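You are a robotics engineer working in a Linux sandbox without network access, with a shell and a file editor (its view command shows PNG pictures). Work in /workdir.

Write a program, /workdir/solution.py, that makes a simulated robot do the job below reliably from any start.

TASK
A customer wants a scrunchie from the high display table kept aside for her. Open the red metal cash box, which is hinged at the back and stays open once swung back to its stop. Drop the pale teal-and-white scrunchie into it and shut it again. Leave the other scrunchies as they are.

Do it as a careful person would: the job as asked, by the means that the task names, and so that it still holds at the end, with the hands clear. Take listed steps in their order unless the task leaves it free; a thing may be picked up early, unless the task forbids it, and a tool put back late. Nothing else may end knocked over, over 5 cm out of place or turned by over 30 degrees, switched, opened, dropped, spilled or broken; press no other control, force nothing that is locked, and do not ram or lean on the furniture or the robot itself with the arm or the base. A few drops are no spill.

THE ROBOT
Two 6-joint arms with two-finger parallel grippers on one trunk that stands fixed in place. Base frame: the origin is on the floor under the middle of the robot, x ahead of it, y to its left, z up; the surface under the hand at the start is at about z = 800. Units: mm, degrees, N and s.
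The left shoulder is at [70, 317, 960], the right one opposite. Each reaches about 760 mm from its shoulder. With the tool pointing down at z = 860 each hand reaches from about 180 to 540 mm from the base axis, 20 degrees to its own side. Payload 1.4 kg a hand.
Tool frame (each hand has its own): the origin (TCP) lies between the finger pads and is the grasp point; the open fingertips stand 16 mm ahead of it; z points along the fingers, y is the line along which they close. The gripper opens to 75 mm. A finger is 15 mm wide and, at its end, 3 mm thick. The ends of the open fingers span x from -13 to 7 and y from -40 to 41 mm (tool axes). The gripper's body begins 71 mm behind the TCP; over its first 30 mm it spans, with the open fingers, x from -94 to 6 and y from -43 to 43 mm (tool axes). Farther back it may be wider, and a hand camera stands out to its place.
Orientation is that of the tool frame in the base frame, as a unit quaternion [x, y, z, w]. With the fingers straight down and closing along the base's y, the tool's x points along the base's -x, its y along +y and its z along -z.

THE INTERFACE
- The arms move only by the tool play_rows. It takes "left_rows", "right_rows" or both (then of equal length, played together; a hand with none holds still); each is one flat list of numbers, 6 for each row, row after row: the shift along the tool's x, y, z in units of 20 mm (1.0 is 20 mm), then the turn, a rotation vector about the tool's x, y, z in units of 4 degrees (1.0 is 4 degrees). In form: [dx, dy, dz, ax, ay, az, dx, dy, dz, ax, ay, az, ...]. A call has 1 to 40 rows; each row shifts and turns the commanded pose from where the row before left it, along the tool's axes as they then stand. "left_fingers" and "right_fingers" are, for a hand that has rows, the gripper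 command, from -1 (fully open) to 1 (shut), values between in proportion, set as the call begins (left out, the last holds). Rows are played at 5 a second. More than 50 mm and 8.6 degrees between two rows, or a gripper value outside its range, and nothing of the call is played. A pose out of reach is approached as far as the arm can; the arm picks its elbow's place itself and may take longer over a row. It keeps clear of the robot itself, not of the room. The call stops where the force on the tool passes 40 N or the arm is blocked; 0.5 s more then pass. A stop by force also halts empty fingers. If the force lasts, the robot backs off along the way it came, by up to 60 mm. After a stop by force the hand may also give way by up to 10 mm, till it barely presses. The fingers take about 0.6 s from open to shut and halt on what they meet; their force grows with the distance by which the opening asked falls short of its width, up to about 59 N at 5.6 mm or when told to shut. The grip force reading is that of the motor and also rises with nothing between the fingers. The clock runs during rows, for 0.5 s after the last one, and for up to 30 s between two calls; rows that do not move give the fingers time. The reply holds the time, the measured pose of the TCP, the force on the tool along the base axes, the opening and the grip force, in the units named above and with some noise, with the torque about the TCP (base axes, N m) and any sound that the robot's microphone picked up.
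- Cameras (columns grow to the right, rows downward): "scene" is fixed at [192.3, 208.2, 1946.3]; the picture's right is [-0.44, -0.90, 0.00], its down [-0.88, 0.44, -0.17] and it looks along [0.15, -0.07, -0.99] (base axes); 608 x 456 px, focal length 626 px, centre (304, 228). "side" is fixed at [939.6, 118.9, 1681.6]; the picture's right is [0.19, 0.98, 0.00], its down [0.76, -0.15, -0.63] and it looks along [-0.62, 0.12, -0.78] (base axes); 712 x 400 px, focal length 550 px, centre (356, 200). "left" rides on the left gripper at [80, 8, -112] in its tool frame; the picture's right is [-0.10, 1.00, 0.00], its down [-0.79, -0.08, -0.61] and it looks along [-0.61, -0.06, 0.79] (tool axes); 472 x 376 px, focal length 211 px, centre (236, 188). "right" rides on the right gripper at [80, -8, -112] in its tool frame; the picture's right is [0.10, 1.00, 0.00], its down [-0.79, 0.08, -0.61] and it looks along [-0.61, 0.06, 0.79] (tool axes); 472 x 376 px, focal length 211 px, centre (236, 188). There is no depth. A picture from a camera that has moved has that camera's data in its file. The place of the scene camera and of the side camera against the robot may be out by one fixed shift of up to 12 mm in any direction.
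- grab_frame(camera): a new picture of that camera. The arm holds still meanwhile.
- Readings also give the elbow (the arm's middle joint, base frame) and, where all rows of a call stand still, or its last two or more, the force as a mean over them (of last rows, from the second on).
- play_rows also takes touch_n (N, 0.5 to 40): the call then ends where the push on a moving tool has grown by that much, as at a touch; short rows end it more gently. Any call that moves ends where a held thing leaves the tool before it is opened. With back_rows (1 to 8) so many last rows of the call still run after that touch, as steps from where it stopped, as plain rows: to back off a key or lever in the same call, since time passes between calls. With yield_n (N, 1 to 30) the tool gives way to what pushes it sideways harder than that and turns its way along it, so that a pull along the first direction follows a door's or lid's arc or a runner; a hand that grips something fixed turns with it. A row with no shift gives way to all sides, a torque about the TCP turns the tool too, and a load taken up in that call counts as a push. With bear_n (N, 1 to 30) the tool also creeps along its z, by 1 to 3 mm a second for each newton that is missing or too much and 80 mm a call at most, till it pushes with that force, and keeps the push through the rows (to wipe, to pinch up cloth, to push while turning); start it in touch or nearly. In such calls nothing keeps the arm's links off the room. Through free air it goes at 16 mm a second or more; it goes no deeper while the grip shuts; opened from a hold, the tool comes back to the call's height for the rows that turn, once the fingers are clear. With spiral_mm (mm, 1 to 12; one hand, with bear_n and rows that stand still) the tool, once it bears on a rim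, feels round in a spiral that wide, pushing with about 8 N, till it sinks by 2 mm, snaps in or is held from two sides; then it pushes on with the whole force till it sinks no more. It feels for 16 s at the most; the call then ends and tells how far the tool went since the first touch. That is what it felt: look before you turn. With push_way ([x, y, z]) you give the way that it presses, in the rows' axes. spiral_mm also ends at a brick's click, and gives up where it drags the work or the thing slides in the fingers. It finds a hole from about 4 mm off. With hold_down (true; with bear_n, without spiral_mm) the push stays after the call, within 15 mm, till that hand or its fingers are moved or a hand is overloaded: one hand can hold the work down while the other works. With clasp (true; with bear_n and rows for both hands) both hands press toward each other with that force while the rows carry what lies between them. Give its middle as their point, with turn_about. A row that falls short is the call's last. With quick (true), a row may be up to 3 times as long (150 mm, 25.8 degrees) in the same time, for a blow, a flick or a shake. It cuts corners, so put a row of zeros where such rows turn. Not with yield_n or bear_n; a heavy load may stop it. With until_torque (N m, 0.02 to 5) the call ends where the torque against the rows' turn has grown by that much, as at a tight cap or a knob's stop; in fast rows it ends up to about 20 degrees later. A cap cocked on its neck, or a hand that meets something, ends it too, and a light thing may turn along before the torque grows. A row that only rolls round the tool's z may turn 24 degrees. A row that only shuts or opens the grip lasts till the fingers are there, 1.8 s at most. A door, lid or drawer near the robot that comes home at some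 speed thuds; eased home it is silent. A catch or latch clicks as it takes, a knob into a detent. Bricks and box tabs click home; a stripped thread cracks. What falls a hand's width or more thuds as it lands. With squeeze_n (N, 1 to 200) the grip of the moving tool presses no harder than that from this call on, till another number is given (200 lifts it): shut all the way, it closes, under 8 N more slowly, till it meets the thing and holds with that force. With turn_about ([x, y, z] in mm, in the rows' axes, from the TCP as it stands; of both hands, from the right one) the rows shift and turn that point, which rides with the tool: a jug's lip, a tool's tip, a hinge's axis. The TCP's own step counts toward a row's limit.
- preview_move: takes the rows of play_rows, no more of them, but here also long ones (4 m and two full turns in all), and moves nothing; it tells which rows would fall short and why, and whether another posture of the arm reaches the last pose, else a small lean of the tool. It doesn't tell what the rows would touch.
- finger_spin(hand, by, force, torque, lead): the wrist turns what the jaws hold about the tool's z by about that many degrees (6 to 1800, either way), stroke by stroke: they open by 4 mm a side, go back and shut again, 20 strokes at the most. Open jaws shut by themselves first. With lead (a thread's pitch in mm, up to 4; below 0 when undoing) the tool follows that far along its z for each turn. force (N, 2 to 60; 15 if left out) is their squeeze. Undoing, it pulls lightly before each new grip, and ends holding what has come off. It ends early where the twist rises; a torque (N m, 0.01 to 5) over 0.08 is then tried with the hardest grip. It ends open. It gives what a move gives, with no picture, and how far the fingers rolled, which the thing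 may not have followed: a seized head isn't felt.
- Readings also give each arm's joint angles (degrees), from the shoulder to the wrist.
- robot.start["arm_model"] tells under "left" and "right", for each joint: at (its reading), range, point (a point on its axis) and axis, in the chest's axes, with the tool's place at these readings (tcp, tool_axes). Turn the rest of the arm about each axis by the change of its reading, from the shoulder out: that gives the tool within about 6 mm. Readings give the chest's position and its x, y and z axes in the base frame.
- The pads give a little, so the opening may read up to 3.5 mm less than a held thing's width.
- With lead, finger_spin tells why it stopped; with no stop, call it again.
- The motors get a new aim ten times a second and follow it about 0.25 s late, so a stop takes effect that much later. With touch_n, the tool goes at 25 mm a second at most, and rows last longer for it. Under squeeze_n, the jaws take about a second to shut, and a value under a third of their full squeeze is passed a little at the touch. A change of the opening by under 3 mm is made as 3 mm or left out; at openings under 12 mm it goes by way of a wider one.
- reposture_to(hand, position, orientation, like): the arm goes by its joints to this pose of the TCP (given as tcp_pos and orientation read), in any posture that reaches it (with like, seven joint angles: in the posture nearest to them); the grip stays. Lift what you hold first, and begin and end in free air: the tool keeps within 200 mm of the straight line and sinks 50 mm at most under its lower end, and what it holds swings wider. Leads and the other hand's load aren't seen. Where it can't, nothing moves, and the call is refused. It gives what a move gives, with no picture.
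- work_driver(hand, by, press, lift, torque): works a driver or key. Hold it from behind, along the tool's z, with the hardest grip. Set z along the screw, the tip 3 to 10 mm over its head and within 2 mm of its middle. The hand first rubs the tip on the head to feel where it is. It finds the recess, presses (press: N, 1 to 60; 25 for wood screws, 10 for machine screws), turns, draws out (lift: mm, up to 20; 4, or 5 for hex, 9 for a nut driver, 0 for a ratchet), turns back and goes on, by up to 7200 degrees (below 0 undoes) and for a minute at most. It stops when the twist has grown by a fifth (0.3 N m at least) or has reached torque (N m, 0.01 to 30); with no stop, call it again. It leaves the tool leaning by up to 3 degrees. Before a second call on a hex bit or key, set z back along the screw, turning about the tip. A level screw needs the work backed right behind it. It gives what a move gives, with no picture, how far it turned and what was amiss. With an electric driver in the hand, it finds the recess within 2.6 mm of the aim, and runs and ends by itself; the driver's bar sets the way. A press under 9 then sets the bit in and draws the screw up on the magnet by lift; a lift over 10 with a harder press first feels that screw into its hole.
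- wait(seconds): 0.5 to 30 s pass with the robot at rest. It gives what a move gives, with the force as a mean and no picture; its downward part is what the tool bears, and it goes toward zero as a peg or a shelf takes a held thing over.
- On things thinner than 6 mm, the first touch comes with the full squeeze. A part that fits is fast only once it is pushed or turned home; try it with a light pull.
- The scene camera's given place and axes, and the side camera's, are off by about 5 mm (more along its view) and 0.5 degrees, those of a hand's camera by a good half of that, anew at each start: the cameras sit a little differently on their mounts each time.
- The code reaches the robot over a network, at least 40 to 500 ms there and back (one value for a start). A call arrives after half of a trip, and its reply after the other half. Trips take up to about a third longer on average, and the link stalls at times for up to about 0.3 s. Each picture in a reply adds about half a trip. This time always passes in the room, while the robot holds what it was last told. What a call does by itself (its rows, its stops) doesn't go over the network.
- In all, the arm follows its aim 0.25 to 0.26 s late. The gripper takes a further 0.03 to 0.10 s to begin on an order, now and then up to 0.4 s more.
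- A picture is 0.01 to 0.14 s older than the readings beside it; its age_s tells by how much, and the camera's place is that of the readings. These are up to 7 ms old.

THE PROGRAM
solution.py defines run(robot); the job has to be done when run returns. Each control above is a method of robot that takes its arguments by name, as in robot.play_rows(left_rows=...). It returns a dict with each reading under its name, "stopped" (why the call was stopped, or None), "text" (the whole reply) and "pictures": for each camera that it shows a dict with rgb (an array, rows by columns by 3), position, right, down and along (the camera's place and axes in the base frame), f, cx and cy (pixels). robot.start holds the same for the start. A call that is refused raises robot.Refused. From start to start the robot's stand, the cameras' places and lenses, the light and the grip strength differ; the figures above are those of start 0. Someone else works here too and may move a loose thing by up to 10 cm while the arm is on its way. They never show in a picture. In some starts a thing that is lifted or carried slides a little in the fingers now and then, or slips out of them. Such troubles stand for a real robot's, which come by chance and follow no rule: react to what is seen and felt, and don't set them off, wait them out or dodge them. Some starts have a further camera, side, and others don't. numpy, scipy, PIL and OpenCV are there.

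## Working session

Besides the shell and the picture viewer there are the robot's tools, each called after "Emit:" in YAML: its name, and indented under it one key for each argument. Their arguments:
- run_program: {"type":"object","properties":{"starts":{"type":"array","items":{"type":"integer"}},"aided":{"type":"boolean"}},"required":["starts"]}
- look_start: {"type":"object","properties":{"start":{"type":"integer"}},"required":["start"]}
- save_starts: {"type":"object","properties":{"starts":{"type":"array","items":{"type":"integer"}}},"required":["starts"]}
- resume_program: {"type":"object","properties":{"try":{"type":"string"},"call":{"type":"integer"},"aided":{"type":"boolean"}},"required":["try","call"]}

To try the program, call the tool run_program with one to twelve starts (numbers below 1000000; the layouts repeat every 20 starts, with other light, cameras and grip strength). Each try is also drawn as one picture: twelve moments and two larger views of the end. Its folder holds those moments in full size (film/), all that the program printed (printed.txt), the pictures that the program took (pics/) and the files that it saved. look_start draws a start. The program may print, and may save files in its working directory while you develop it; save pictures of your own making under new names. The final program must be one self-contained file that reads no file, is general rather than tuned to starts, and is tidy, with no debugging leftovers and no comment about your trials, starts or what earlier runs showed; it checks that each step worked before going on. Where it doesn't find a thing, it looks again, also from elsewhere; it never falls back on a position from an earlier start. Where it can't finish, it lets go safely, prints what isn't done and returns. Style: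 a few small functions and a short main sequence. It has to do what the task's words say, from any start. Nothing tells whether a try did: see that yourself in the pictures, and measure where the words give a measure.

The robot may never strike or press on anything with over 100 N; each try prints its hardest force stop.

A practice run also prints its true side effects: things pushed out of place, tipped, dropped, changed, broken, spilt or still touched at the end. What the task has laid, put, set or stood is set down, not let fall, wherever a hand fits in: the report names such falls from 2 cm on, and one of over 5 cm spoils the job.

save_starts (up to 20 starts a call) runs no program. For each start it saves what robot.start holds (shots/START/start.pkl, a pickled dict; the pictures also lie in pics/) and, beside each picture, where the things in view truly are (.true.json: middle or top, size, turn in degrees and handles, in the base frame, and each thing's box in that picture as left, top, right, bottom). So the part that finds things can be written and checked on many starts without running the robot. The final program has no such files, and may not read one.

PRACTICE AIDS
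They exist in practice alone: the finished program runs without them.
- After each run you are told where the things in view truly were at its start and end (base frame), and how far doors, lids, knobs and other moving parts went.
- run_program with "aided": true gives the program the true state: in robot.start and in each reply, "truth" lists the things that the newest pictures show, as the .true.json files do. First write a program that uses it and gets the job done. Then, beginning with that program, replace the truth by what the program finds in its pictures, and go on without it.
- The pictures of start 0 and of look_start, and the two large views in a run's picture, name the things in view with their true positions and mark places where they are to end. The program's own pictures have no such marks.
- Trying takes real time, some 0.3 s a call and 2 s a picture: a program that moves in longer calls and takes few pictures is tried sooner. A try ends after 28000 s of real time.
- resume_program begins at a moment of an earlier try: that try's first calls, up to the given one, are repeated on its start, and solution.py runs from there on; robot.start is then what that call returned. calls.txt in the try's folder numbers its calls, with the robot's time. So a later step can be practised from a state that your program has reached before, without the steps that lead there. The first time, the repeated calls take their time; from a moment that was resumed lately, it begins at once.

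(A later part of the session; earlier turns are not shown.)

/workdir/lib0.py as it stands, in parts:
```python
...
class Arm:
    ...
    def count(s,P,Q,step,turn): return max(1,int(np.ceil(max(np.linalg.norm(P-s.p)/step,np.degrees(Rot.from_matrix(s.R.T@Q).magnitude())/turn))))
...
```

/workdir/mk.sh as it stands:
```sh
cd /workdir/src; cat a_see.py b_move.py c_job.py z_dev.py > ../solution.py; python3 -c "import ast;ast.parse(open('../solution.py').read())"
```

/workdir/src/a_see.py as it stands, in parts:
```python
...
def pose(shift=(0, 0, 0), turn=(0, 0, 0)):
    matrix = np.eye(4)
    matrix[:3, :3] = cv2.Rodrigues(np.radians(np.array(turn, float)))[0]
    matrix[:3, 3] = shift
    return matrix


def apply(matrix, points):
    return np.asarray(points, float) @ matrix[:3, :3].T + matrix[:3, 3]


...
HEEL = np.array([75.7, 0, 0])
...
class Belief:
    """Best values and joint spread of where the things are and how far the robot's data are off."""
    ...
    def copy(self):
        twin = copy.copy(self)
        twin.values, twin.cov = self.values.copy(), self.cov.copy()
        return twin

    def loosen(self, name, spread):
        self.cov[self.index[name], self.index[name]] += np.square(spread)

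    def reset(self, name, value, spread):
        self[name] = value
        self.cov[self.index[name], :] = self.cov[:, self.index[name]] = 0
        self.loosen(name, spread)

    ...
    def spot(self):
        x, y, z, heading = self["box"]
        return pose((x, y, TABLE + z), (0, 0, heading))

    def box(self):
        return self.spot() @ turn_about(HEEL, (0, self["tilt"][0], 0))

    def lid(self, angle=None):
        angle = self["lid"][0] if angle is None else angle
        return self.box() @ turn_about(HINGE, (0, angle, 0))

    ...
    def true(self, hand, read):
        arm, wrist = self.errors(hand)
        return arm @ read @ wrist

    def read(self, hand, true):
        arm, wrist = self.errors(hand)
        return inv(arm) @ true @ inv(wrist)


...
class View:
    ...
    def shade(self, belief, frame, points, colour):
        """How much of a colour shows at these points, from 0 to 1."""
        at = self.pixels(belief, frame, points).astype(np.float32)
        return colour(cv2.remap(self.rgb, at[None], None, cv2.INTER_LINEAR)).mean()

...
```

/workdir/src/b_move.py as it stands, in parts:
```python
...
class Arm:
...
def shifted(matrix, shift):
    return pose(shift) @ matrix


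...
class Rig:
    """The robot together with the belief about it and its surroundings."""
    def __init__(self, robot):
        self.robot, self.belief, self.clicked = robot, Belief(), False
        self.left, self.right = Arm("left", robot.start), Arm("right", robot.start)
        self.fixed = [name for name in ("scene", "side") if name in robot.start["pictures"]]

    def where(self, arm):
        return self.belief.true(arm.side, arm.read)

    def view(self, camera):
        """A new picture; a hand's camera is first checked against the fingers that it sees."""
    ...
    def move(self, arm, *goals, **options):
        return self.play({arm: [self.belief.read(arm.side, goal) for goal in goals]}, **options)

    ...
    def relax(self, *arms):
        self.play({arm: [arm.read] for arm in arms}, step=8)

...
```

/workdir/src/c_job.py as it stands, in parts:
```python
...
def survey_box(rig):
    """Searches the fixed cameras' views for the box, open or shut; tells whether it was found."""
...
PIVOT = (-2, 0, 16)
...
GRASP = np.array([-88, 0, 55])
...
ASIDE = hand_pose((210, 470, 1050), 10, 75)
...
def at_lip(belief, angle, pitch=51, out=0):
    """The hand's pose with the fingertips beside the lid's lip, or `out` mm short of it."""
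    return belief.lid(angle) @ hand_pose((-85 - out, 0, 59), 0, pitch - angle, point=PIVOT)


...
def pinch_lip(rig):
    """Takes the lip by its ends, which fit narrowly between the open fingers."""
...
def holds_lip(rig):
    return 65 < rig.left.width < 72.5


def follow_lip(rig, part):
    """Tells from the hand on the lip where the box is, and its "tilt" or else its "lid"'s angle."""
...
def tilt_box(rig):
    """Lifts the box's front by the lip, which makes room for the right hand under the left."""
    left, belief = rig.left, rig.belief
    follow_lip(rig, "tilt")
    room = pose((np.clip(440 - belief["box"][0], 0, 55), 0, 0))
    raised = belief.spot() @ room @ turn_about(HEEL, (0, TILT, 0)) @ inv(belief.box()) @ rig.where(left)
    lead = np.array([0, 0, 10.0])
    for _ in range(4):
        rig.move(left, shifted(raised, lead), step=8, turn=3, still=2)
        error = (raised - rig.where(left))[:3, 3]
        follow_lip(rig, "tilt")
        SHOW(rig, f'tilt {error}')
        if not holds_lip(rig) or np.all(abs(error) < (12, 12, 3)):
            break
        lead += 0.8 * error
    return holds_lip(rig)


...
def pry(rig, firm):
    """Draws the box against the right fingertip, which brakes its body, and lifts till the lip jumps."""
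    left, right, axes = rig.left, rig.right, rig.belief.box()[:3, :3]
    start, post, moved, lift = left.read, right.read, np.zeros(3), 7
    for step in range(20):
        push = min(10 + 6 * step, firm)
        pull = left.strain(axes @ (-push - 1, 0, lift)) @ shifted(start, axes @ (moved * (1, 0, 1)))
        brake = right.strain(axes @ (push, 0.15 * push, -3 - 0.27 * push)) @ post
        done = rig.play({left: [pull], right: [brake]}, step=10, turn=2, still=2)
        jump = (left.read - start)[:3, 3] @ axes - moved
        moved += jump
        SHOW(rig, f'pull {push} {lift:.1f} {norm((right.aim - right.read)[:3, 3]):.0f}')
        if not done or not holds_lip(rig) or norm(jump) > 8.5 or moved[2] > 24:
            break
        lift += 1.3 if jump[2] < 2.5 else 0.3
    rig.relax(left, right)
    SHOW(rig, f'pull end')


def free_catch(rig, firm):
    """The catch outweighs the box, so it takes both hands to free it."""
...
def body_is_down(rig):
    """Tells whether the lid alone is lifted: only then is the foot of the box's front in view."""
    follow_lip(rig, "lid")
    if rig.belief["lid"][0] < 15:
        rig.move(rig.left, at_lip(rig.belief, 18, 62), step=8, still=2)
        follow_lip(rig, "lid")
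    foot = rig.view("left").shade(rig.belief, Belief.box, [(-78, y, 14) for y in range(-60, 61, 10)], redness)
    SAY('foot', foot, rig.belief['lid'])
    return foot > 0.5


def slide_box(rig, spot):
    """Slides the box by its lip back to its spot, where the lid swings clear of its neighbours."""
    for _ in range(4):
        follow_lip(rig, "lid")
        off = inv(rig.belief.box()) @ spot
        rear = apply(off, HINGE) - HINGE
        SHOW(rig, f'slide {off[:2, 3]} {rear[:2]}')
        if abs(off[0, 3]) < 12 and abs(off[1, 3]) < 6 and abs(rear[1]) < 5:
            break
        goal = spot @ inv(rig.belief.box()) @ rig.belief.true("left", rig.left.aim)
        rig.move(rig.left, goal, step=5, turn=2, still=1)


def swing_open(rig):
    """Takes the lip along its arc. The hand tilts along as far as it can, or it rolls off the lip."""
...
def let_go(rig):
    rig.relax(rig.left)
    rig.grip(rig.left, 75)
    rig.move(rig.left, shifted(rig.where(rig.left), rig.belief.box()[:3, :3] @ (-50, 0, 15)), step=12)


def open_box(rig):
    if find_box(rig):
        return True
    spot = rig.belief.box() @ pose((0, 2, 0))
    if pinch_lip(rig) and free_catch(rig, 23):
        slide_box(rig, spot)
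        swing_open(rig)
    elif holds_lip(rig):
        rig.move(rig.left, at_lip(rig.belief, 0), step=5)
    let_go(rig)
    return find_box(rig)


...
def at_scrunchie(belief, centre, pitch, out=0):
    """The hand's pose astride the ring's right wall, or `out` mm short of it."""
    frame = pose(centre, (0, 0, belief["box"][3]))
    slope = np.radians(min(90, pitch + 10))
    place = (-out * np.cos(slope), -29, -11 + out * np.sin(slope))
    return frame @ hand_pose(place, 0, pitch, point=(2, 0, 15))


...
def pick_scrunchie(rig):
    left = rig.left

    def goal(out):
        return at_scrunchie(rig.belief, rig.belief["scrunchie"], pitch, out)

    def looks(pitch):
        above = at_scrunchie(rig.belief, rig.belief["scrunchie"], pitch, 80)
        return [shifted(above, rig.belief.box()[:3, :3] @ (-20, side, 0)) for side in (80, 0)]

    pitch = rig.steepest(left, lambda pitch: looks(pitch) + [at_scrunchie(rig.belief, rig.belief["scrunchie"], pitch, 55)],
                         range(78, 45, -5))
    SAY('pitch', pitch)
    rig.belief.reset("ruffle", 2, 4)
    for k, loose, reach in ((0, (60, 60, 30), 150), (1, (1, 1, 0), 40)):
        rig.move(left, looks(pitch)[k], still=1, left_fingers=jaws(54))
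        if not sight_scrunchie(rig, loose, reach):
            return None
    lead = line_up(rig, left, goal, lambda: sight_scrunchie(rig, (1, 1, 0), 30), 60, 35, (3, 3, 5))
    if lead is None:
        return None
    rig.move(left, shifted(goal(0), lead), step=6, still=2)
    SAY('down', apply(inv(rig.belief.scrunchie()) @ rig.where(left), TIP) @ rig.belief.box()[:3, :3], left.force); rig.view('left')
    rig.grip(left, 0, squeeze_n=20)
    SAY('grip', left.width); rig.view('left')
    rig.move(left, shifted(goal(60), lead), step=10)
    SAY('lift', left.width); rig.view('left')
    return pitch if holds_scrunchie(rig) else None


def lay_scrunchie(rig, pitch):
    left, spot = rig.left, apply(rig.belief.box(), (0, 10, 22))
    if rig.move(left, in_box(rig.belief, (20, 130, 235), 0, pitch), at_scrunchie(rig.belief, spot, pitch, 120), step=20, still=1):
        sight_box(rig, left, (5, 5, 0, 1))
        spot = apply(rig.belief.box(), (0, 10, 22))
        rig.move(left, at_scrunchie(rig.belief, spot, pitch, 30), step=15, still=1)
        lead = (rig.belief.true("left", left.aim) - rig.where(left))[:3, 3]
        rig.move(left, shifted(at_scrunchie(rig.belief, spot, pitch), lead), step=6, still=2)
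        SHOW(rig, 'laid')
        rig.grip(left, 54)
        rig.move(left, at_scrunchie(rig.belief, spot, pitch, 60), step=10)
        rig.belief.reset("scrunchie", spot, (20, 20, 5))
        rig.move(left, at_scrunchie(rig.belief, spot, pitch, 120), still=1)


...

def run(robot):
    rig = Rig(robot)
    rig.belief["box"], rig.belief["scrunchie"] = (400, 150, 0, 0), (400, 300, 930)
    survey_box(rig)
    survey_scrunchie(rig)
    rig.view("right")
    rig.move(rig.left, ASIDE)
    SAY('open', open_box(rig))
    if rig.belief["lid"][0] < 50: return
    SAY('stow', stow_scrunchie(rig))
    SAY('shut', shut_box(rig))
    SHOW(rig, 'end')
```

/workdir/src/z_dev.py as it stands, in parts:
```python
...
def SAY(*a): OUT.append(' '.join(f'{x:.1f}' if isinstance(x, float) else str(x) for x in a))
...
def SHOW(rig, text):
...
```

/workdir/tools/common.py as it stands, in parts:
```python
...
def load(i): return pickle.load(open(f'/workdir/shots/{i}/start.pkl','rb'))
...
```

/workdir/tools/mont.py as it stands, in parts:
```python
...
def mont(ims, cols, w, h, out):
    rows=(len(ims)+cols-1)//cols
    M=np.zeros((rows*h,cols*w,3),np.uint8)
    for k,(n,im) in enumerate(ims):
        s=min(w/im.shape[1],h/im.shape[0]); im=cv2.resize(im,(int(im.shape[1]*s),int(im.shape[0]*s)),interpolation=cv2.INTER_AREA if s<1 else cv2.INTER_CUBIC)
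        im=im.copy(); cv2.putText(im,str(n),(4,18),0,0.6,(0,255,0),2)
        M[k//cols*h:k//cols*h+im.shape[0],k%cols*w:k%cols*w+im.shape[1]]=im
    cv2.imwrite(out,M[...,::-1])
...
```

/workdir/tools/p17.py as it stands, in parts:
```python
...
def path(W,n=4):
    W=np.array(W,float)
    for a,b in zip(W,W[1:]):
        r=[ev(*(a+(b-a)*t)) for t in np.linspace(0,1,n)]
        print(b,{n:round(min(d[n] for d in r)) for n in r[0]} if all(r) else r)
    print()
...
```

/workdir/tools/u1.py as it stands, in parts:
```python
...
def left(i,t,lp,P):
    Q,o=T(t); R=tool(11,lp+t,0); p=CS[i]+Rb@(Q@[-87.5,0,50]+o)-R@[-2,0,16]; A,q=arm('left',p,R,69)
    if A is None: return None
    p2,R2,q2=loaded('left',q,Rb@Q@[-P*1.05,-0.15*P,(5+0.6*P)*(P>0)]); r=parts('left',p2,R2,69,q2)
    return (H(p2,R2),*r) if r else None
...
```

```bash
cd /workdir; for d in runs/047_start0 runs/047_start5 runs/047_start7 runs/049_start0 runs/049_start1; do echo $d; ls $d/pics | grep png | tr '\n' ' '; echo; done; cat tools/mont.py; tail -5 runs/049_start0/calls.txt
```

```text
runs/047_start0
000_left.png 000_right.png 000_scene.png 000_side.png 001_scene.png 002_side.png 003_scene.png 004_side.png 005_right.png 009_left.png 011_left.png 014_left.png 016_left.png 019_left.png 021_left.png 033_right.png 035_right.png 038_right.png 060_left.png 078_left.png 081_scene.png 082_side.png 086_left.png 088_left.png 091_left.png 093_left.png 096_left.png 098_left.png 100_left.png 108_left.png 111_left.png 122_left.png 124_left.png 
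runs/047_start5
000_left.png 000_right.png 000_scene.png 000_side.png 001_scene.png 002_side.png 003_scene.png 004_side.png 005_right.png 009_left.png 011_left.png 014_left.png 016_left.png 019_left.png 032_right.png 034_right.png 037_right.png 060_left.png 076_left.png 079_scene.png 080_side.png 085_left.png 087_left.png 090_left.png 092_left.png 095_left.png 097_left.png 099_left.png 106_left.png 110_left.png 121_left.png 123_left.png 
runs/047_start7
000_left.png 000_right.png 000_scene.png 000_side.png 001_scene.png 002_side.png 003_scene.png 004_side.png 005_right.png 009_left.png 011_left.png 014_left.png 016_left.png 019_left.png 029_right.png 031_right.png 051_left.png 070_left.png 073_scene.png 074_side.png 079_left.png 082_left.png 084_left.png 087_left.png 089_left.png 092_left.png 094_left.png 102_left.png 105_left.png 116_left.png 118_left.png 
runs/049_start0
000_left.png 000_right.png 000_scene.png 000_side.png 001_scene.png 002_side.png 003_right.png 007_left.png 010_left.png 012_left.png 015_left.png 017_left.png 020_left.png 034_right.png 036_right.png 039_right.png 061_left.png 
runs/049_start1
000_left.png 000_right.png 000_scene.png 000_side.png 001_scene.png 002_side.png 003_right.png 007_left.png 010_left.png 012_left.png 015_left.png 027_right.png 029_right.png 032_right.png 050_left.png 
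import pickle, numpy as np, cv2, sys
def mont(ims, cols, w, h, out):
    rows=(len(ims)+cols-1)//cols
    M=np.zeros((rows*h,cols*w,3),np.uint8)
    for k,(n,im) in enumerate(ims):
        s=min(w/im.shape[1],h/im.shape[0]); im=cv2.resize(im,(int(im.shape[1]*s),int(im.shape[0]*s)),interpolation=cv2.INTER_AREA if s<1 else cv2.INTER_CUBIC)
        im=im.copy(); cv2.putText(im,str(n),(4,18),0,0.6,(0,255,0),2)
        M[k//cols*h:k//cols*h+im.shape[0],k%cols*w:k%cols*w+im.shape[1]]=im
    cv2.imwrite(out,M[...,::-1])
if __name__=='__main__':
    S={}
    for i in range(20):
        try: S[i]=pickle.load(open(f'shots/{i}/start.pkl','rb'))
        except: pass
    L=[(i,s['pictures']['scene']['rgb']) for i,s in S.items()]
    mont(L[:9],3,608,456,'view/sc1.png'); mont(L[9:],3,608,456,'view/sc2.png')
    L=[(i,s['pictures']['side']['rgb']) for i,s in S.items() if 'side' in s['pictures']]
    mont(L,4,500,300,'view/sd.png')
44 82.7 s play_rows
45 84.5 s play_rows
46 92.6 s play_rows
47 93.9 s play_rows
48 94.1 s grab_frame
```

```bash
cd /workdir; python3 -c "
import sys; sys.path.insert(0,'tools')
from mont import mont; import cv2
L=['047_start0/pics/060_left','047_start5/pics/060_left','047_start7/pics/051_left','049_start0/pics/061_left','049_start1/pics/050_left']
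mont([(n[:10],cv2.imread('runs/'+n+'.png')[...,::-1]) for n in L],3,472,376,'view/foot.png')"
```

```text
(no output)
```

View /workdir/view/foot.png

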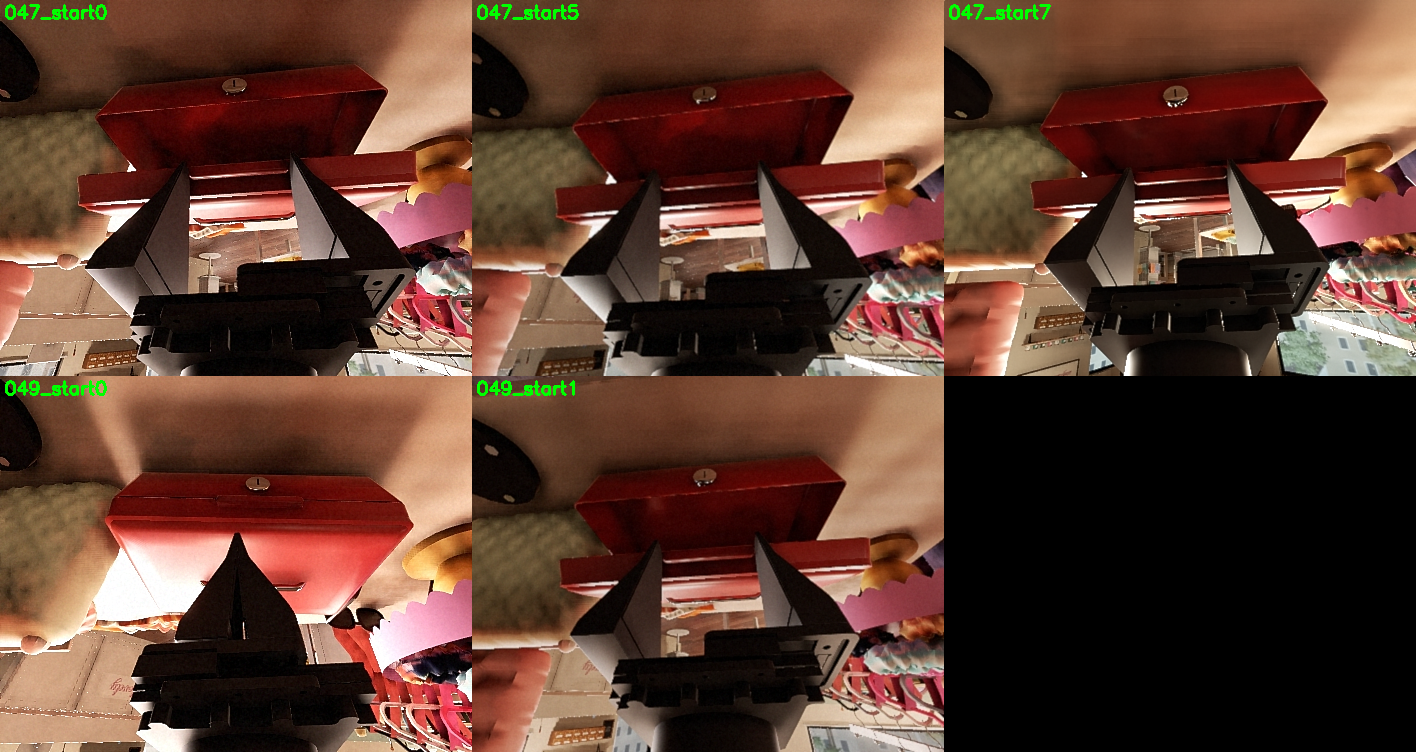

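```bash
cd /workdir; cat > tools/v1.py <<'E'
import pickle, numpy as np
exec(open('src/a_see.py').read()); exec(open('src/b_move.py').read()); exec(open('src/c_job.py').read())
log=pickle.load(open('runs/047_start0/log.pkl','rb')); st=log[0]
arm=Arm('left',st)
for ang,pitch in ((15,62),(18,62),(22,60),(25,60),(18,52)):
    b=Belief(); b['box']=(400,170,0,0); b['lid']=ang
    hand=at_lip(b,ang,pitch); cam=hand@arm.mount
    def px(fr,p):
        s=apply(inv(cam)@fr,p); return round(188+211*s[1]/s[2])
    lip=apply(hand,PIVOT)
    c=b.copy(); c['lid']=0
    h=np.array([apply(inv(b.spot()),lip)[2],GRASP[2]])
    now,shut=np.degrees(np.arcsin(h/norm(GRASP-HEEL))); c['tilt']=now-shut
    c['box']=c['box']+np.append((lip-apply(c.lid(),GRASP))[:2],(0,0))
    print(ang,pitch,'A foot',px(b.box(),(-76,0,0)),'z14',px(b.box(),(-78,0,14)),'z40',px(b.box(),(-81,0,40)),'rim',px(b.box(),(-83,0,53)),'| B foot',px(c.box(),(-76,0,0)),'tilt',c['tilt'], 'lip',px(np.eye(4),lip))
E
python3 tools/v1.py
```

```text
15 62 A foot 75 z14 83 z40 102 rim 113 | B foot 106 tilt [17.91959463] lip 171
18 62 A foot 66 z14 74 z40 92 rim 102 | B foot 103 tilt [21.48458697] lip 171
22 60 A foot 49 z14 57 z40 76 rim 85 | B foot 98 tilt [26.43791074] lip 171
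25 60 A foot 39 z14 47 z40 65 rim 74 | B foot 95 tilt [30.34410875] lip 171
18 52 A foot 46 z14 57 z40 81 rim 94 | B foot 96 tilt [21.48458697] lip 171
```

```bash
cd /workdir; for s in 5 7; do sed -n '/^open/,/^stow/p' runs/047_start$s/out.txt | sed -E 's/ +/ /g; s/\[ /[/g' | cut -c1-170; done; cat > tools/v2.py <<'E'
import pickle, numpy as np, sys
np.set_printoptions(precision=1, suppress=True)
exec(open('src/a_see.py').read())
log=pickle.load(open(f'runs/{sys.argv[1]}/log.pkl','rb'))
for k in range(int(sys.argv[2]),int(sys.argv[3])):
    r=log[k]
    if 'left_tcp_pos' not in r: print(k,'-'); continue
    R=Rotation.from_quat(r['left_orientation']).as_matrix()
    T={t['name']:t for t in r.get('truth',[])}
    print(k,r['time'],np.array(r['left_tcp_pos']),'p%.0f'%-np.degrees(np.arcsin(R[2,2])),'F',r['left_ft_force'],'w',r['left_width'],r['left_finger_force'],r['stopped'],list(r['pictures']))
E
python3 tools/v2.py 047_start5 84 100
```

```text
open True
 fit20 scr scene 0.30 [0 0] sh 0.95 [-2.3] err [35.6 -1.9 -65.3]
 fit21 scr side 0.34 [16 -32] sh 0.88 [-3.8] err [7.3 -0.9 13.8]
 ! 66 left hand would fall short: row 1, 2, 3 (row 1: joint 4 at its end (1 is at the shoulder); short by 
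 ! 67 left hand would fall short: row 1, 2 (row 1: joint 4 at its end (1 is at the shoulder); short by 31.
pitch 68
 fit22 scr left 0.32 [-4 -4] sh 0.97 [0.8] err [28.6 -4.2 -17.4]
 fit23 scr left 0.40 [20 0] sh 0.88 [-12.7] err [3.2 2.2 7.5]
 fit24 scr left 0.42 [4 0] sh 0.86 [-12.6] err [3.6 3.2 6.9]
servo [-0. 2.2 -0.9] [0. 0. 0.]
down [-0.5 -32.8 -6.4] [0.1 0. 3. ]
grip 19.9
lift 14.1
 fit25 box left 0.55 [1.4] sh 0.86 tilt -0.0 lid 106.2/105.0 err [-2.3 -4.9 -0.4 -0.5]
laid l [4.3 -34.1 35.7] F[-5.2 -1.8 14.9] w12.7 box [-1.9 0.5 1. ] 3.0 0 lid 105.0
 ! 85 stopped in row 1 (left hand): the force on the tool passed its limit at 40 N (the readings are from 
 fit26 scr left 0.31 [-12 12] sh 0.86 [-13.] err [-34.4 -234.9 -150.4]
in box [9.9 -2.1 20.7]
stow True
open True
 fit18 scr scene 0.35 [0 0] sh 0.95 [0.5] err [-4.1 3.5 -1.1]
 fit19 scr side 0.20 [32 24] sh 0.00 [0.5] err [-4.1 3.5 -1.1]
 ! 62 left hand would fall short: row 1, 2, 3 (row 1: joint 4 at its end (1 is at the shoulder); short by 
 ! 63 left hand would fall short: row 1, 2 (row 1: joint 4 at its end (1 is at the shoulder); short by 32.
pitch 68
 fit20 scr left 0.29 [4 4] sh 0.91 [2.2] err [-4.2 7.5 6.7]
 fit21 scr left 0.31 [0 0] sh 0.89 [3.4] err [-1.4 6.1 7.5]
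 fit22 scr left 0.31 [0 0] sh 0.91 [3.2] err [-1.8 5.1 8.8]
servo [-1.9 -1.5 2.5] [0. 0. 0.]
down [-1.2 -28.6 -16.6] [5.2 2.8 1.9]
grip 23.3
lift 16.3
 fit23 box left 0.57 [1.4] sh 0.83 tilt -0.0 lid 105.8/105.0 err [-2.3 -0.8 2.1 -0.3]
laid l [0.6 -19.1 10.7] F[0.2 -0.6 1.9] w14.1 box [1. -0.2 1. ] 0.0 0 lid 105.0
 fit24 scr left 0.28 [0 0] sh 0.70 [2.3] err [-40.9 -219.2 -150.8]
in box [2.8 11.6 17.2]
stow True
84 131.2 [430.3 174.5 849. ] p67 F [-4.7, -3.5, 14.6] w 12.7 22.4 None []
85 132.1 [427.5 178.8 829.6] p68 F [-1.9, 1.4, -2.1] w 47.7 0.0 stopped in row 1 (left hand): the force on the tool passed its limit at 40 N (the readings are from after the stop); the commanded pose is now the measured one []
86 133.9 [410.3 185.6 878.3] p70 F [0.5, 0.8, -2.6] w 41.4 0.0 None []
87 135.1 [400.1 181.5 937.3] p70 F [1.1, 0.6, -2.0] w 41.4 0.1 None []
88 -
89 -
90 139.8 [ 524.4  275.6 1039.8] p72 F [-8.1, 1.5, -4.8] w 62.5 0.1 None []
91 -
92 143.3 [546.1 293.4 987. ] p72 F [0.4, -1.2, 0.3] w 62.5 0.2 None []
93 147.9 [459.3 271.7 993.4] p68 F [3.7, -0.7, 1.9] w 62.5 0.1 None []
94 152.9 [353.6 247.7 896.8] p48 F [-0.3, 1.0, 0.7] w 62.7 1.3 None []
95 154.4 [350.7 248.  882.5] p47 F [-2.1, 1.2, 4.5] w 62.5 0.5 None []
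96 156.8 [330.4 240.7 902.6] p46 F [1.6, -0.3, -1.5] w 74.7 0.1 None []
97 158.3 [325.3 225.4 954.3] p61 F [-2.9, 1.5, -2.9] w 74.7 0.0 None []
98 161.5 [ 349.4  192.8 1006. ] p72 F [-3.7, 0.7, -3.2] w 74.7 0.1 None []
99 -
```

```bash
cd /workdir; python3 -c "
import sys; sys.path.insert(0,'tools')
from mont import mont; import cv2
L=['047_start5/pics/092_left','047_start5/pics/097_left','047_start5/pics/099_left','047_start7/pics/087_left','047_start7/pics/092_left','047_start7/pics/094_left']
mont([(n[:10],cv2.imread('runs/'+n+'.png')[...,::-1]) for n in L],3,472,376,'view/hang.png')"
```

```text
(no output)
```

View /workdir/view/hang.png

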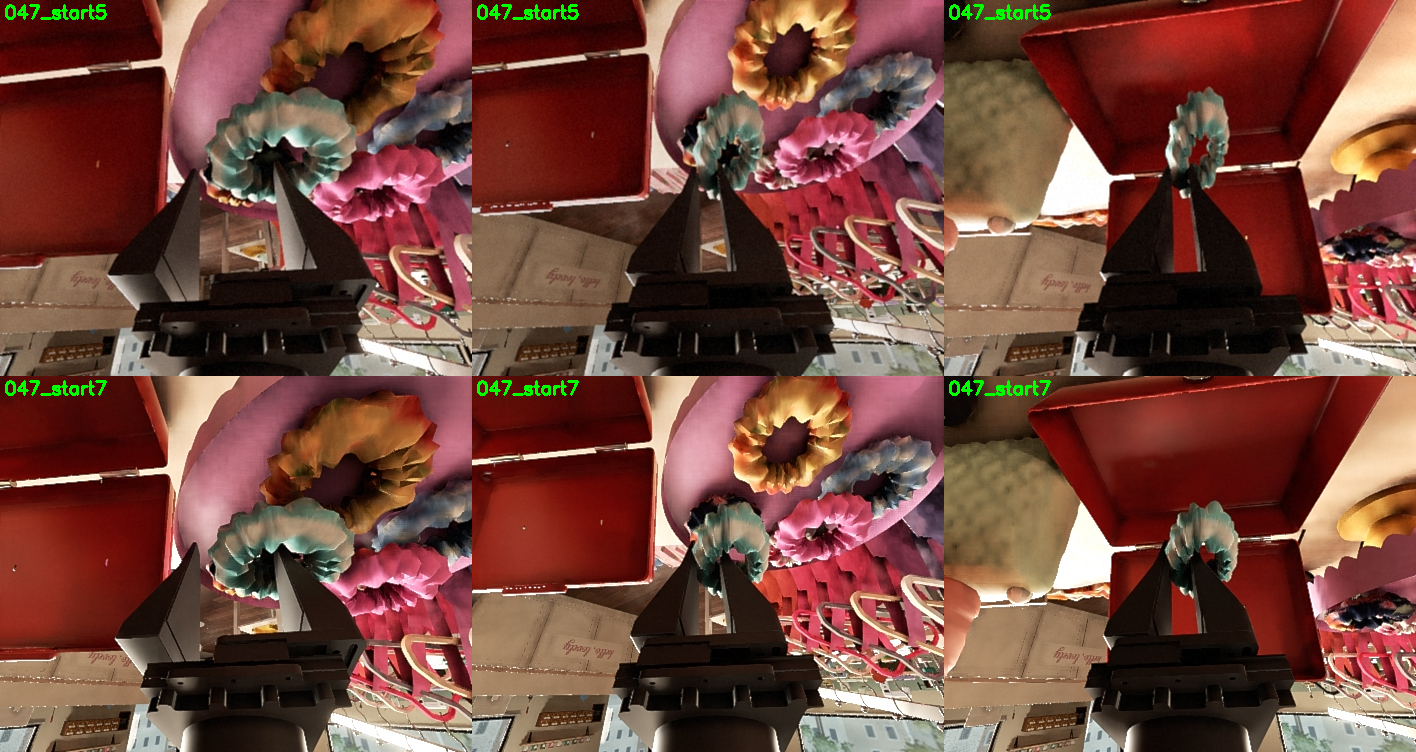

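```bash
cd /workdir/src; python3 - <<'E'
s=open('c_job.py').read()
def rep(a,b,n=1):
    global s
    assert s.count(a)>=1,a
    s=s.replace(a,b) if n==0 else s.replace(a,b,n)
rep("norm(jump) > 8.5 or moved[2] > 24","jump[2] > 7 or norm(jump) > 14 or moved[2] > 27")
rep('''    foot = rig.view("left").shade(rig.belief, Belief.box, [(-78, y, 14) for y in range(-60, 61, 10)], redness)
    SAY('foot', foot, rig.belief['lid'])
    return foot > 0.5''','''    wall = [(-80, y, 28) for y in range(-70, 71, 5) if abs(y) > 20]
    red = rig.view("left").shade(rig.belief, Belief.box, wall, redness)
    SAY('foot', red, rig.belief['lid'])
    return holds_lip(rig) and red > 0.5''')
rep("only then is the foot of the box's front in view","only then does the box's front show below it")
rep('''    room = pose((np.clip(440 - belief["box"][0], 0, 55), 0, 0))
    raised = belief.spot() @ room @''','''    room = pose((np.clip(440 - rig.spot[0, 3], 0, 55), 0, 0))
    raised = rig.spot @ room @''')
rep('''def slide_box(rig, spot):
    """Slides the box by its lip back to its spot, where the lid swings clear of its neighbours."""
    for _ in range(4):
        follow_lip(rig, "lid")
        off = inv(rig.belief.box()) @ spot''','''def slide_box(rig, part):
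    """Slides the box by its lip back to its spot, where the lid swings clear of its neighbours."""
    for _ in range(4):
        follow_lip(rig, part)
        off = inv(rig.belief.spot()) @ rig.spot''')
rep('''        if abs(off[0, 3]) < 12 and abs(off[1, 3]) < 6 and abs(rear[1]) < 5:
            break
        goal = spot @ inv(rig.belief.box()) @''','''        if not holds_lip(rig) or abs(off[0, 3]) < 12 and abs(off[1, 3]) < 6 and abs(rear[1]) < 5:
            break
        goal = rig.spot @ inv(rig.belief.spot()) @''')
rep('''    spot = rig.belief.box() @ pose((0, 2, 0))
    if pinch_lip(rig) and free_catch(rig, 23):
        slide_box(rig, spot)
        swing_open(rig)
    elif holds_lip(rig):
        rig.move(rig.left, at_lip(rig.belief, 0), step=5)
    let_go(rig)
''','''    if not pinch_lip(rig):
        return False
    if rig.spot is None:
        rig.spot = rig.belief.spot() @ pose((0, 2, 0))
    if free_catch(rig, 23):
        slide_box(rig, "lid")
        swing_open(rig)
    elif holds_lip(rig):
        slide_box(rig, "tilt")
        rig.belief.reset("tilt", 0, 0.05)
        rig.move(rig.left, at_lip(rig.belief, 0), step=5, still=1)
    let_go(rig)
''')
rep('''    rig.move(rig.left, shifted(rig.where(rig.left), rig.belief.box()[:3, :3] @ (-50, 0, 15)), step=12)
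''','''    rig.move(rig.left, shifted(rig.where(rig.left), rig.belief.box()[:3, :3] @ (-50, 0, 15)), step=12)
    rig.belief.reset("tilt", 0, 0.05)
    rig.belief.loosen("box", (5, 5, 0, 2))
''')
rep('''        above = at_scrunchie(rig.belief, rig.belief["scrunchie"], pitch, 80)
''','''        above = at_scrunchie(rig.belief, np.maximum(rig.belief["scrunchie"], (0, -999, 975)), pitch, 80)
''')
rep('''        rig.move(left, at_scrunchie(rig.belief, spot, pitch, 30), step=15, still=1)
        lead = (rig.belief.true("left", left.aim) - rig.where(left))[:3, 3]
        rig.move(left, shifted(at_scrunchie(rig.belief, spot, pitch), lead), step=6, still=2)
        SHOW(rig, 'laid')
''','''        rig.move(left, at_scrunchie(rig.belief, spot, pitch, 40), step=15)
        SHOW(rig, 'over')
        rig.move(left, at_scrunchie(rig.belief, spot, pitch, 8), step=5, touch_n=5)
        SHOW(rig, 'laid')
        rig.relax(left)
''')
rep("; rig.view('left')\n","\n",0)
i=s.index("def run(robot):")
s=s[:i]+'''def run(robot):
    rig = Rig(robot)
    rig.belief["box"], rig.belief["scrunchie"] = (400, 150, 0, 0), (400, 300, 930)
    steps = {"open the cash box": open_box, "put the teal scrunchie into it": stow_scrunchie,
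             "shut the cash box": shut_box}
    try:
        survey_box(rig)
        rig.view("right")
        rig.move(rig.left, ASIDE)
        for name, step in list(steps.items()):
            if not any(SAY('TRY', name) or step(rig) for _ in range(3)):
                break
            del steps[name]
    except (Unfinished, robot.Refused) as reason:
        print("Stopped:", reason)
    SHOW(rig, 'end')
    rig.move(rig.left, ASIDE)
    print("Not done: " + ", ".join(steps) if steps else "Done.")
'''
open('c_job.py','w').write(s)
b=open('b_move.py').read()
b=b.replace('''        self.robot, self.belief, self.clicked = robot, Belief(), False
''','''        self.robot, self.belief, self.clicked, self.spot = robot, Belief(), False, None
''')
open('b_move.py','w').write(b)
E
cd ..; sh mk.sh; echo ok
```

```text
ok
```

Emit:
run_program:
  starts: [8,9,10,11,13,14]
  aided: true

```text
start 8: the program ran to its end; ended at 170 s after 93 calls; force stops 0; side effects: none; picture: runs/050_start8/film.png
truly, at the start (base frame, mm): scrunchie middle [461.0, 438.0, 971.0], turned -10.0 degrees; cash box middle [422.0, 208.0, 826.0], turned -79.0 degrees; zip pouch middle [467.0, -201.0, 857.0], turned 100.0 degrees; shoe riser middle [479.0, -443.0, 828.0], turned 100.0 degrees; sneaker middle [480.0, -448.0, 904.0], turned 94.0 degrees; scrunchie middle [423.0, 467.0, 943.0], turned -110.0 degrees; scrunchie middle [454.0, 566.0, 943.0], turned -160.0 degrees; quilted handbag middle [449.0, -10.0, 880.0], turned 100.0 degrees; woven shoulder bag middle [401.0, -24.0, 1072.0], turned 100.0 degrees; pedestal tray middle [486.0, 498.0, 873.0], turned 100.0 degrees; scrunchie middle [491.0, 528.0, 971.0], turned -60.0 degrees; sneaker middle [620.0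, -436.0, 848.0], turned 92.0 degrees; visor middle [654.0, -157.0, 836.0], turned 96.0 degrees; sweater on a hanger middle [121.0, 907.0, 941.0], turned 86.0 degrees; scrunchie middle [523.0, 434.0, 943.0], turned 100.0 degrees; scrunchie middle [550.0, 530.0, 943.0], turned 150.0 degrees
truly, at the end (base frame, mm): scrunchie middle [431.0, 210.0, 817.0], turned -15.0 degrees; cash box middle [428.0, 207.0, 827.0], turned -78.0 degrees; scrunchie middle [422.0, 468.0, 943.0], turned -110.0 degrees; scrunchie middle [454.0, 566.0, 943.0], turned -160.0 degrees; scrunchie middle [491.0, 528.0, 971.0], turned -60.0 degrees; zip pouch middle [467.0, -201.0, 857.0], turned 100.0 degrees; woven shoulder bag middle [401.0, -24.0, 1072.0], turned 100.0 degrees; pedestal tray middle [486.0, 498.0, 873.0], turned 100.0 degrees; scrunchie middle [524.0, 434.0, 943.0], turned 101.0 degrees; sneaker middle [480.0, -448.0, 904.0], turned 94.0 degrees; shoe riser middle [479.0, -443.0, 828.0], turned 100.0 degrees; scrunchie middle [550.0, 530.0, 943.0], turned 150.0 degrees; quilted handbag middle [449.0, -12.0, 880.0], turned 101.0 degrees; cash box lid middle [426.0, 207.0, 876.0], turned to -0.0 degrees (shut 0.0, open 105.0)
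truly, parts that move: cash box lid turns from 0 (shut) to 105 (open) degrees: -0 at the start, -0 to 105 on the way, -0 at the end
Done.

start 9: the program ran to its end; ended at 183 s after 86 calls; force stops 0; side effects: none; picture: runs/050_start9/film.png
truly, at the start (base frame, mm): scrunchie middle [426.0, 403.0, 971.0], turned -10.0 degrees; cash box middle [386.0, 172.0, 826.0], turned -79.0 degrees; zip pouch middle [432.0, -236.0, 857.0], turned 100.0 degrees; shoe riser middle [444.0, -478.0, 828.0], turned 100.0 degrees; sneaker middle [445.0, -483.0, 904.0], turned 94.0 degrees; scrunchie middle [387.0, 432.0, 943.0], turned -110.0 degrees; scrunchie middle [418.0, 531.0, 943.0], turned -160.0 degrees; quilted handbag middle [414.0, -46.0, 880.0], turned 100.0 degrees; woven shoulder bag middle [365.0, -59.0, 1072.0], turned 100.0 degrees; pedestal tray middle [451.0, 463.0, 873.0], turned 100.0 degrees; scrunchie middle [456.0, 492.0, 971.0], turned -60.0 degrees; visor middle [618.0, -192.0, 836.0], turned 96.0 degrees; sneaker middle [585.0, -471.0, 848.0], turned 92.0 degrees; sweater on a hanger middle [85.0, 871.0, 941.0], turned 86.0 degrees; scrunchie middle [488.0, 398.0, 943.0], turned 100.0 degrees; scrunchie middle [514.0, 495.0, 943.0], turned 150.0 degrees
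truly, at the end (base frame, mm): scrunchie middle [395.0, 180.0, 817.0], turned -19.0 degrees; cash box middle [391.0, 173.0, 827.0], turned -79.0 degrees; scrunchie middle [387.0, 434.0, 943.0], turned -111.0 degrees; scrunchie middle [418.0, 531.0, 943.0], turned -160.0 degrees; scrunchie middle [456.0, 492.0, 971.0], turned -60.0 degrees; woven shoulder bag middle [365.0, -59.0, 1072.0], turned 100.0 degrees; zip pouch middle [432.0, -236.0, 857.0], turned 100.0 degrees; pedestal tray middle [451.0, 463.0, 873.0], turned 100.0 degrees; scrunchie middle [488.0, 397.0, 943.0], turned 100.0 degrees; scrunchie middle [514.0, 495.0, 943.0], turned 150.0 degrees; quilted handbag middle [414.0, -46.0, 880.0], turned 100.0 degrees; sneaker middle [445.0, -483.0, 904.0], turned 94.0 degrees; shoe riser middle [444.0, -478.0, 828.0], turned 100.0 degrees; cash box lid middle [389.0, 173.0, 876.0], turned to -0.0 degrees (shut 0.0, open 105.0); trucker cap middle [414.0, -24.0, 1292.0], turned 110.0 degrees; visor middle [618.0, -192.0, 836.0], turned 96.0 degrees
truly, parts that move: cash box lid turns from 0 (shut) to 105 (open) degrees: -0 at the start, -0 to 105 on the way, -0 at the end
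Done.

start 10: the program ran to its end; ended at 150 s after 81 calls; force stops 0; side effects: none; picture: runs/050_start10/film.png
truly, at the start (base frame, mm): scrunchie middle [497.0, 473.0, 971.0], turned -10.0 degrees; cash box middle [457.0, 243.0, 826.0], turned -79.0 degrees; shoe riser middle [515.0, -407.0, 828.0], turned 100.0 degrees; sneaker middle [516.0, -412.0, 904.0], turned 94.0 degrees; zip pouch middle [503.0, -165.0, 857.0], turned 100.0 degrees; sneaker middle [656.0, -400.0, 848.0], turned 92.0 degrees; scrunchie middle [458.0, 502.0, 943.0], turned -110.0 degrees; scrunchie middle [489.0, 601.0, 943.0], turned -160.0 degrees; sweater on a hanger middle [156.0, 942.0, 941.0], turned 86.0 degrees; sweater on a hanger middle [111.0, 945.0, 941.0], turned 86.0 degrees; quilted handbag middle [484.0, 25.0, 880.0], turned 100.0 degrees; visor middle [689.0, -121.0, 836.0], turned 96.0 degrees; pedestal tray middle [521.0, 534.0, 873.0], turned 100.0 degrees; woven shoulder bag middle [436.0, 11.0, 1072.0], turned 100.0 degrees; sweater on a hanger middle [65.0, 949.0, 941.0], turned 86.0 degrees; scrunchie middle [526.0, 563.0, 971.0], turned -60.0 degrees
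truly, at the end (base frame, mm): scrunchie middle [459.0, 250.0, 817.0], turned -11.0 degrees; cash box middle [461.0, 243.0, 827.0], turned -81.0 degrees; cash box lid middle [459.0, 242.0, 876.0], turned to -0.0 degrees (shut 0.0, open 105.0); quilted handbag middle [484.0, 25.0, 880.0], turned 100.0 degrees; scrunchie middle [458.0, 502.0, 943.0], turned -110.0 degrees; woven shoulder bag middle [436.0, 11.0, 1072.0], turned 100.0 degrees; scrunchie middle [489.0, 601.0, 943.0], turned -160.0 degrees; scrunchie middle [526.0, 563.0, 971.0], turned -60.0 degrees; pedestal tray middle [521.0, 534.0, 873.0], turned 100.0 degrees; scrunchie middle [559.0, 469.0, 943.0], turned 100.0 degrees; zip pouch middle [503.0, -165.0, 857.0], turned 100.0 degrees; scrunchie middle [585.0, 565.0, 943.0], turned 150.0 degrees
truly, parts that move: cash box lid turns from 0 (shut) to 105 (open) degrees: -0 at the start, -0 to 105 on the way, -0 at the end
Done.

start 11: the program ran to its end; ended at 160 s after 89 calls; force stops 0; side effects: none; picture: runs/050_start11/film.png
truly, at the start (base frame, mm): scrunchie middle [461.0, 438.0, 971.0], turned -10.0 degrees; cash box middle [422.0, 208.0, 826.0], turned -79.0 degrees; zip pouch middle [467.0, -201.0, 857.0], turned 100.0 degrees; shoe riser middle [479.0, -443.0, 828.0], turned 100.0 degrees; sneaker middle [480.0, -448.0, 904.0], turned 94.0 degrees; scrunchie middle [423.0, 467.0, 943.0], turned -110.0 degrees; scrunchie middle [454.0, 566.0, 943.0], turned -160.0 degrees; quilted handbag middle [449.0, -10.0, 880.0], turned 100.0 degrees; woven shoulder bag middle [401.0, -24.0, 1072.0], turned 100.0 degrees; pedestal tray middle [486.0, 498.0, 873.0], turned 100.0 degrees; scrunchie middle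 [491.0, 528.0, 971.0], turned -60.0 degrees; sneaker middle [620.0, -436.0, 848.0], turned 92.0 degrees; visor middle [654.0, -157.0, 836.0], turned 96.0 degrees; sweater on a hanger middle [121.0, 907.0, 941.0], turned 86.0 degrees; scrunchie middle [523.0, 434.0, 943.0], turned 100.0 degrees; sweater on a hanger middle [75.0, 910.0, 941.0], turned 86.0 degrees
truly, at the end (base frame, mm): scrunchie middle [427.0, 218.0, 817.0], turned -19.0 degrees; cash box middle [422.0, 211.0, 827.0], turned -79.0 degrees; scrunchie middle [422.0, 469.0, 943.0], turned -110.0 degrees; scrunchie middle [454.0, 566.0, 943.0], turned -160.0 degrees; scrunchie middle [491.0, 528.0, 971.0], turned -60.0 degrees; zip pouch middle [467.0, -201.0, 857.0], turned 100.0 degrees; pedestal tray middle [486.0, 498.0, 873.0], turned 100.0 degrees; woven shoulder bag middle [401.0, -24.0, 1072.0], turned 100.0 degrees; scrunchie middle [524.0, 433.0, 943.0], turned 100.0 degrees; sneaker middle [480.0, -448.0, 904.0], turned 94.0 degrees; shoe riser middle [479.0, -443.0, 828.0], turned 100.0 degrees; scrunchie middle [550.0, 530.0, 943.0], turned 150.0 degrees; cash box lid middle [420.0, 211.0, 876.0], turned to -0.0 degrees (shut 0.0, open 105.0); quilted handbag middle [449.0, -10.0, 880.0], turned 100.0 degrees
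truly, parts that move: cash box lid turns from 0 (shut) to 105 (open) degrees: -0 at the start, -0 to 105 on the way, -0 at the end
Done.

start 13: the program ran to its end; ended at 198 s after 95 calls; force stops 0; side effects: none; picture: runs/050_start13/film.png
truly, at the start (base frame, mm): scrunchie middle [461.0, 438.0, 971.0], turned -10.0 degrees; cash box middle [422.0, 208.0, 826.0], turned -79.0 degrees; zip pouch middle [467.0, -201.0, 857.0], turned 100.0 degrees; shoe riser middle [479.0, -443.0, 828.0], turned 100.0 degrees; sneaker middle [480.0, -448.0, 904.0], turned 94.0 degrees; scrunchie middle [423.0, 467.0, 943.0], turned -110.0 degrees; scrunchie middle [454.0, 566.0, 943.0], turned -160.0 degrees; pedestal tray middle [486.0, 498.0, 873.0], turned 100.0 degrees; quilted handbag middle [449.0, -10.0, 880.0], turned 100.0 degrees; woven shoulder bag middle [401.0, -24.0, 1072.0], turned 100.0 degrees; scrunchie middle [491.0, 528.0, 971.0], turned -60.0 degrees; sneaker middle [620.0, -436.0, 848.0], turned 92.0 degrees; visor middle [654.0, -157.0, 836.0], turned 96.0 degrees; scrunchie middle [523.0, 434.0, 943.0], turned 100.0 degrees; sweater on a hanger middle [121.0, 907.0, 941.0], turned 86.0 degrees; scrunchie middle [550.0, 530.0, 943.0], turned 150.0 degrees
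truly, at the end (base frame, mm): scrunchie middle [436.0, 216.0, 817.0], turned -19.0 degrees; cash box middle [431.0, 209.0, 826.0], turned -78.0 degrees; scrunchie middle [422.0, 468.0, 943.0], turned -110.0 degrees; scrunchie middle [454.0, 566.0, 943.0], turned -160.0 degrees; scrunchie middle [491.0, 529.0, 971.0], turned -59.0 degrees; zip pouch middle [467.0, -201.0, 857.0], turned 100.0 degrees; woven shoulder bag middle [401.0, -24.0, 1072.0], turned 100.0 degrees; pedestal tray middle [486.0, 498.0, 873.0], turned 100.0 degrees; scrunchie middle [525.0, 432.0, 943.0], turned 102.0 degrees; sneaker middle [480.0, -448.0, 904.0], turned 94.0 degrees; shoe riser middle [479.0, -443.0, 828.0], turned 100.0 degrees; scrunchie middle [550.0, 530.0, 943.0], turned 150.0 degrees; cash box lid middle [429.0, 208.0, 876.0], turned to -0.0 degrees (shut 0.0, open 105.0); quilted handbag middle [449.0, -12.0, 880.0], turned 100.0 degrees
truly, parts that move: cash box lid turns from 0 (shut) to 105 (open) degrees: -0 at the start, -0 to 105 on the way, -0 at the end
Done.

start 14: the program ran to its end; ended at 147 s after 81 calls; force stops 0; side effects: none; picture: runs/050_start14/film.png
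truly, at the start (base frame, mm): scrunchie middle [497.0, 473.0, 971.0], turned -10.0 degrees; cash box middle [457.0, 243.0, 826.0], turned -79.0 degrees; shoe riser middle [515.0, -407.0, 828.0], turned 100.0 degrees; sneaker middle [516.0, -412.0, 904.0], turned 94.0 degrees; zip pouch middle [503.0, -165.0, 857.0], turned 100.0 degrees; sneaker middle [656.0, -400.0, 848.0], turned 92.0 degrees; scrunchie middle [458.0, 502.0, 943.0], turned -110.0 degrees; scrunchie middle [489.0, 601.0, 943.0], turned -160.0 degrees; sweater on a hanger middle [156.0, 942.0, 941.0], turned 86.0 degrees; sweater on a hanger middle [111.0, 945.0, 941.0], turned 86.0 degrees; quilted handbag middle [484.0, 25.0, 880.0], turned 100.0 degrees; visor middle [689.0, -121.0, 836.0], turned 96.0 degrees; sweater on a hanger middle [65.0, 949.0, 941.0], turned 86.0 degrees; woven shoulder bag middle [436.0, 11.0, 1072.0], turned 100.0 degrees; pedestal tray middle [521.0, 534.0, 873.0], turned 100.0 degrees; scrunchie middle [526.0, 563.0, 971.0], turned -60.0 degrees
truly, at the end (base frame, mm): scrunchie middle [457.0, 254.0, 817.0], turned -7.0 degrees; cash box middle [456.0, 243.0, 827.0], turned -79.0 degrees; scrunchie middle [457.0, 502.0, 943.0], turned -110.0 degrees; scrunchie middle [489.0, 601.0, 943.0], turned -160.0 degrees; scrunchie middle [526.0, 563.0, 971.0], turned -60.0 degrees; zip pouch middle [503.0, -165.0, 857.0], turned 100.0 degrees; sneaker middle [516.0, -412.0, 904.0], turned 94.0 degrees; pedestal tray middle [521.0, 534.0, 873.0], turned 100.0 degrees; shoe riser middle [515.0, -407.0, 828.0], turned 100.0 degrees; woven shoulder bag middle [436.0, 11.0, 1072.0], turned 100.0 degrees; scrunchie middle [558.0, 469.0, 943.0], turned 100.0 degrees;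 cash box lid middle [454.0, 243.0, 876.0], turned to -0.0 degrees (shut 0.0, open 105.0); scrunchie middle [585.0, 565.0, 943.0], turned 150.0 degrees; quilted handbag middle [484.0, 25.0, 880.0], turned 100.0 degrees
truly, parts that move: cash box lid turns from 0 (shut) to 105 (open) degrees: -0 at the start, -0 to 105 on the way, -0 at the end
Done.
```

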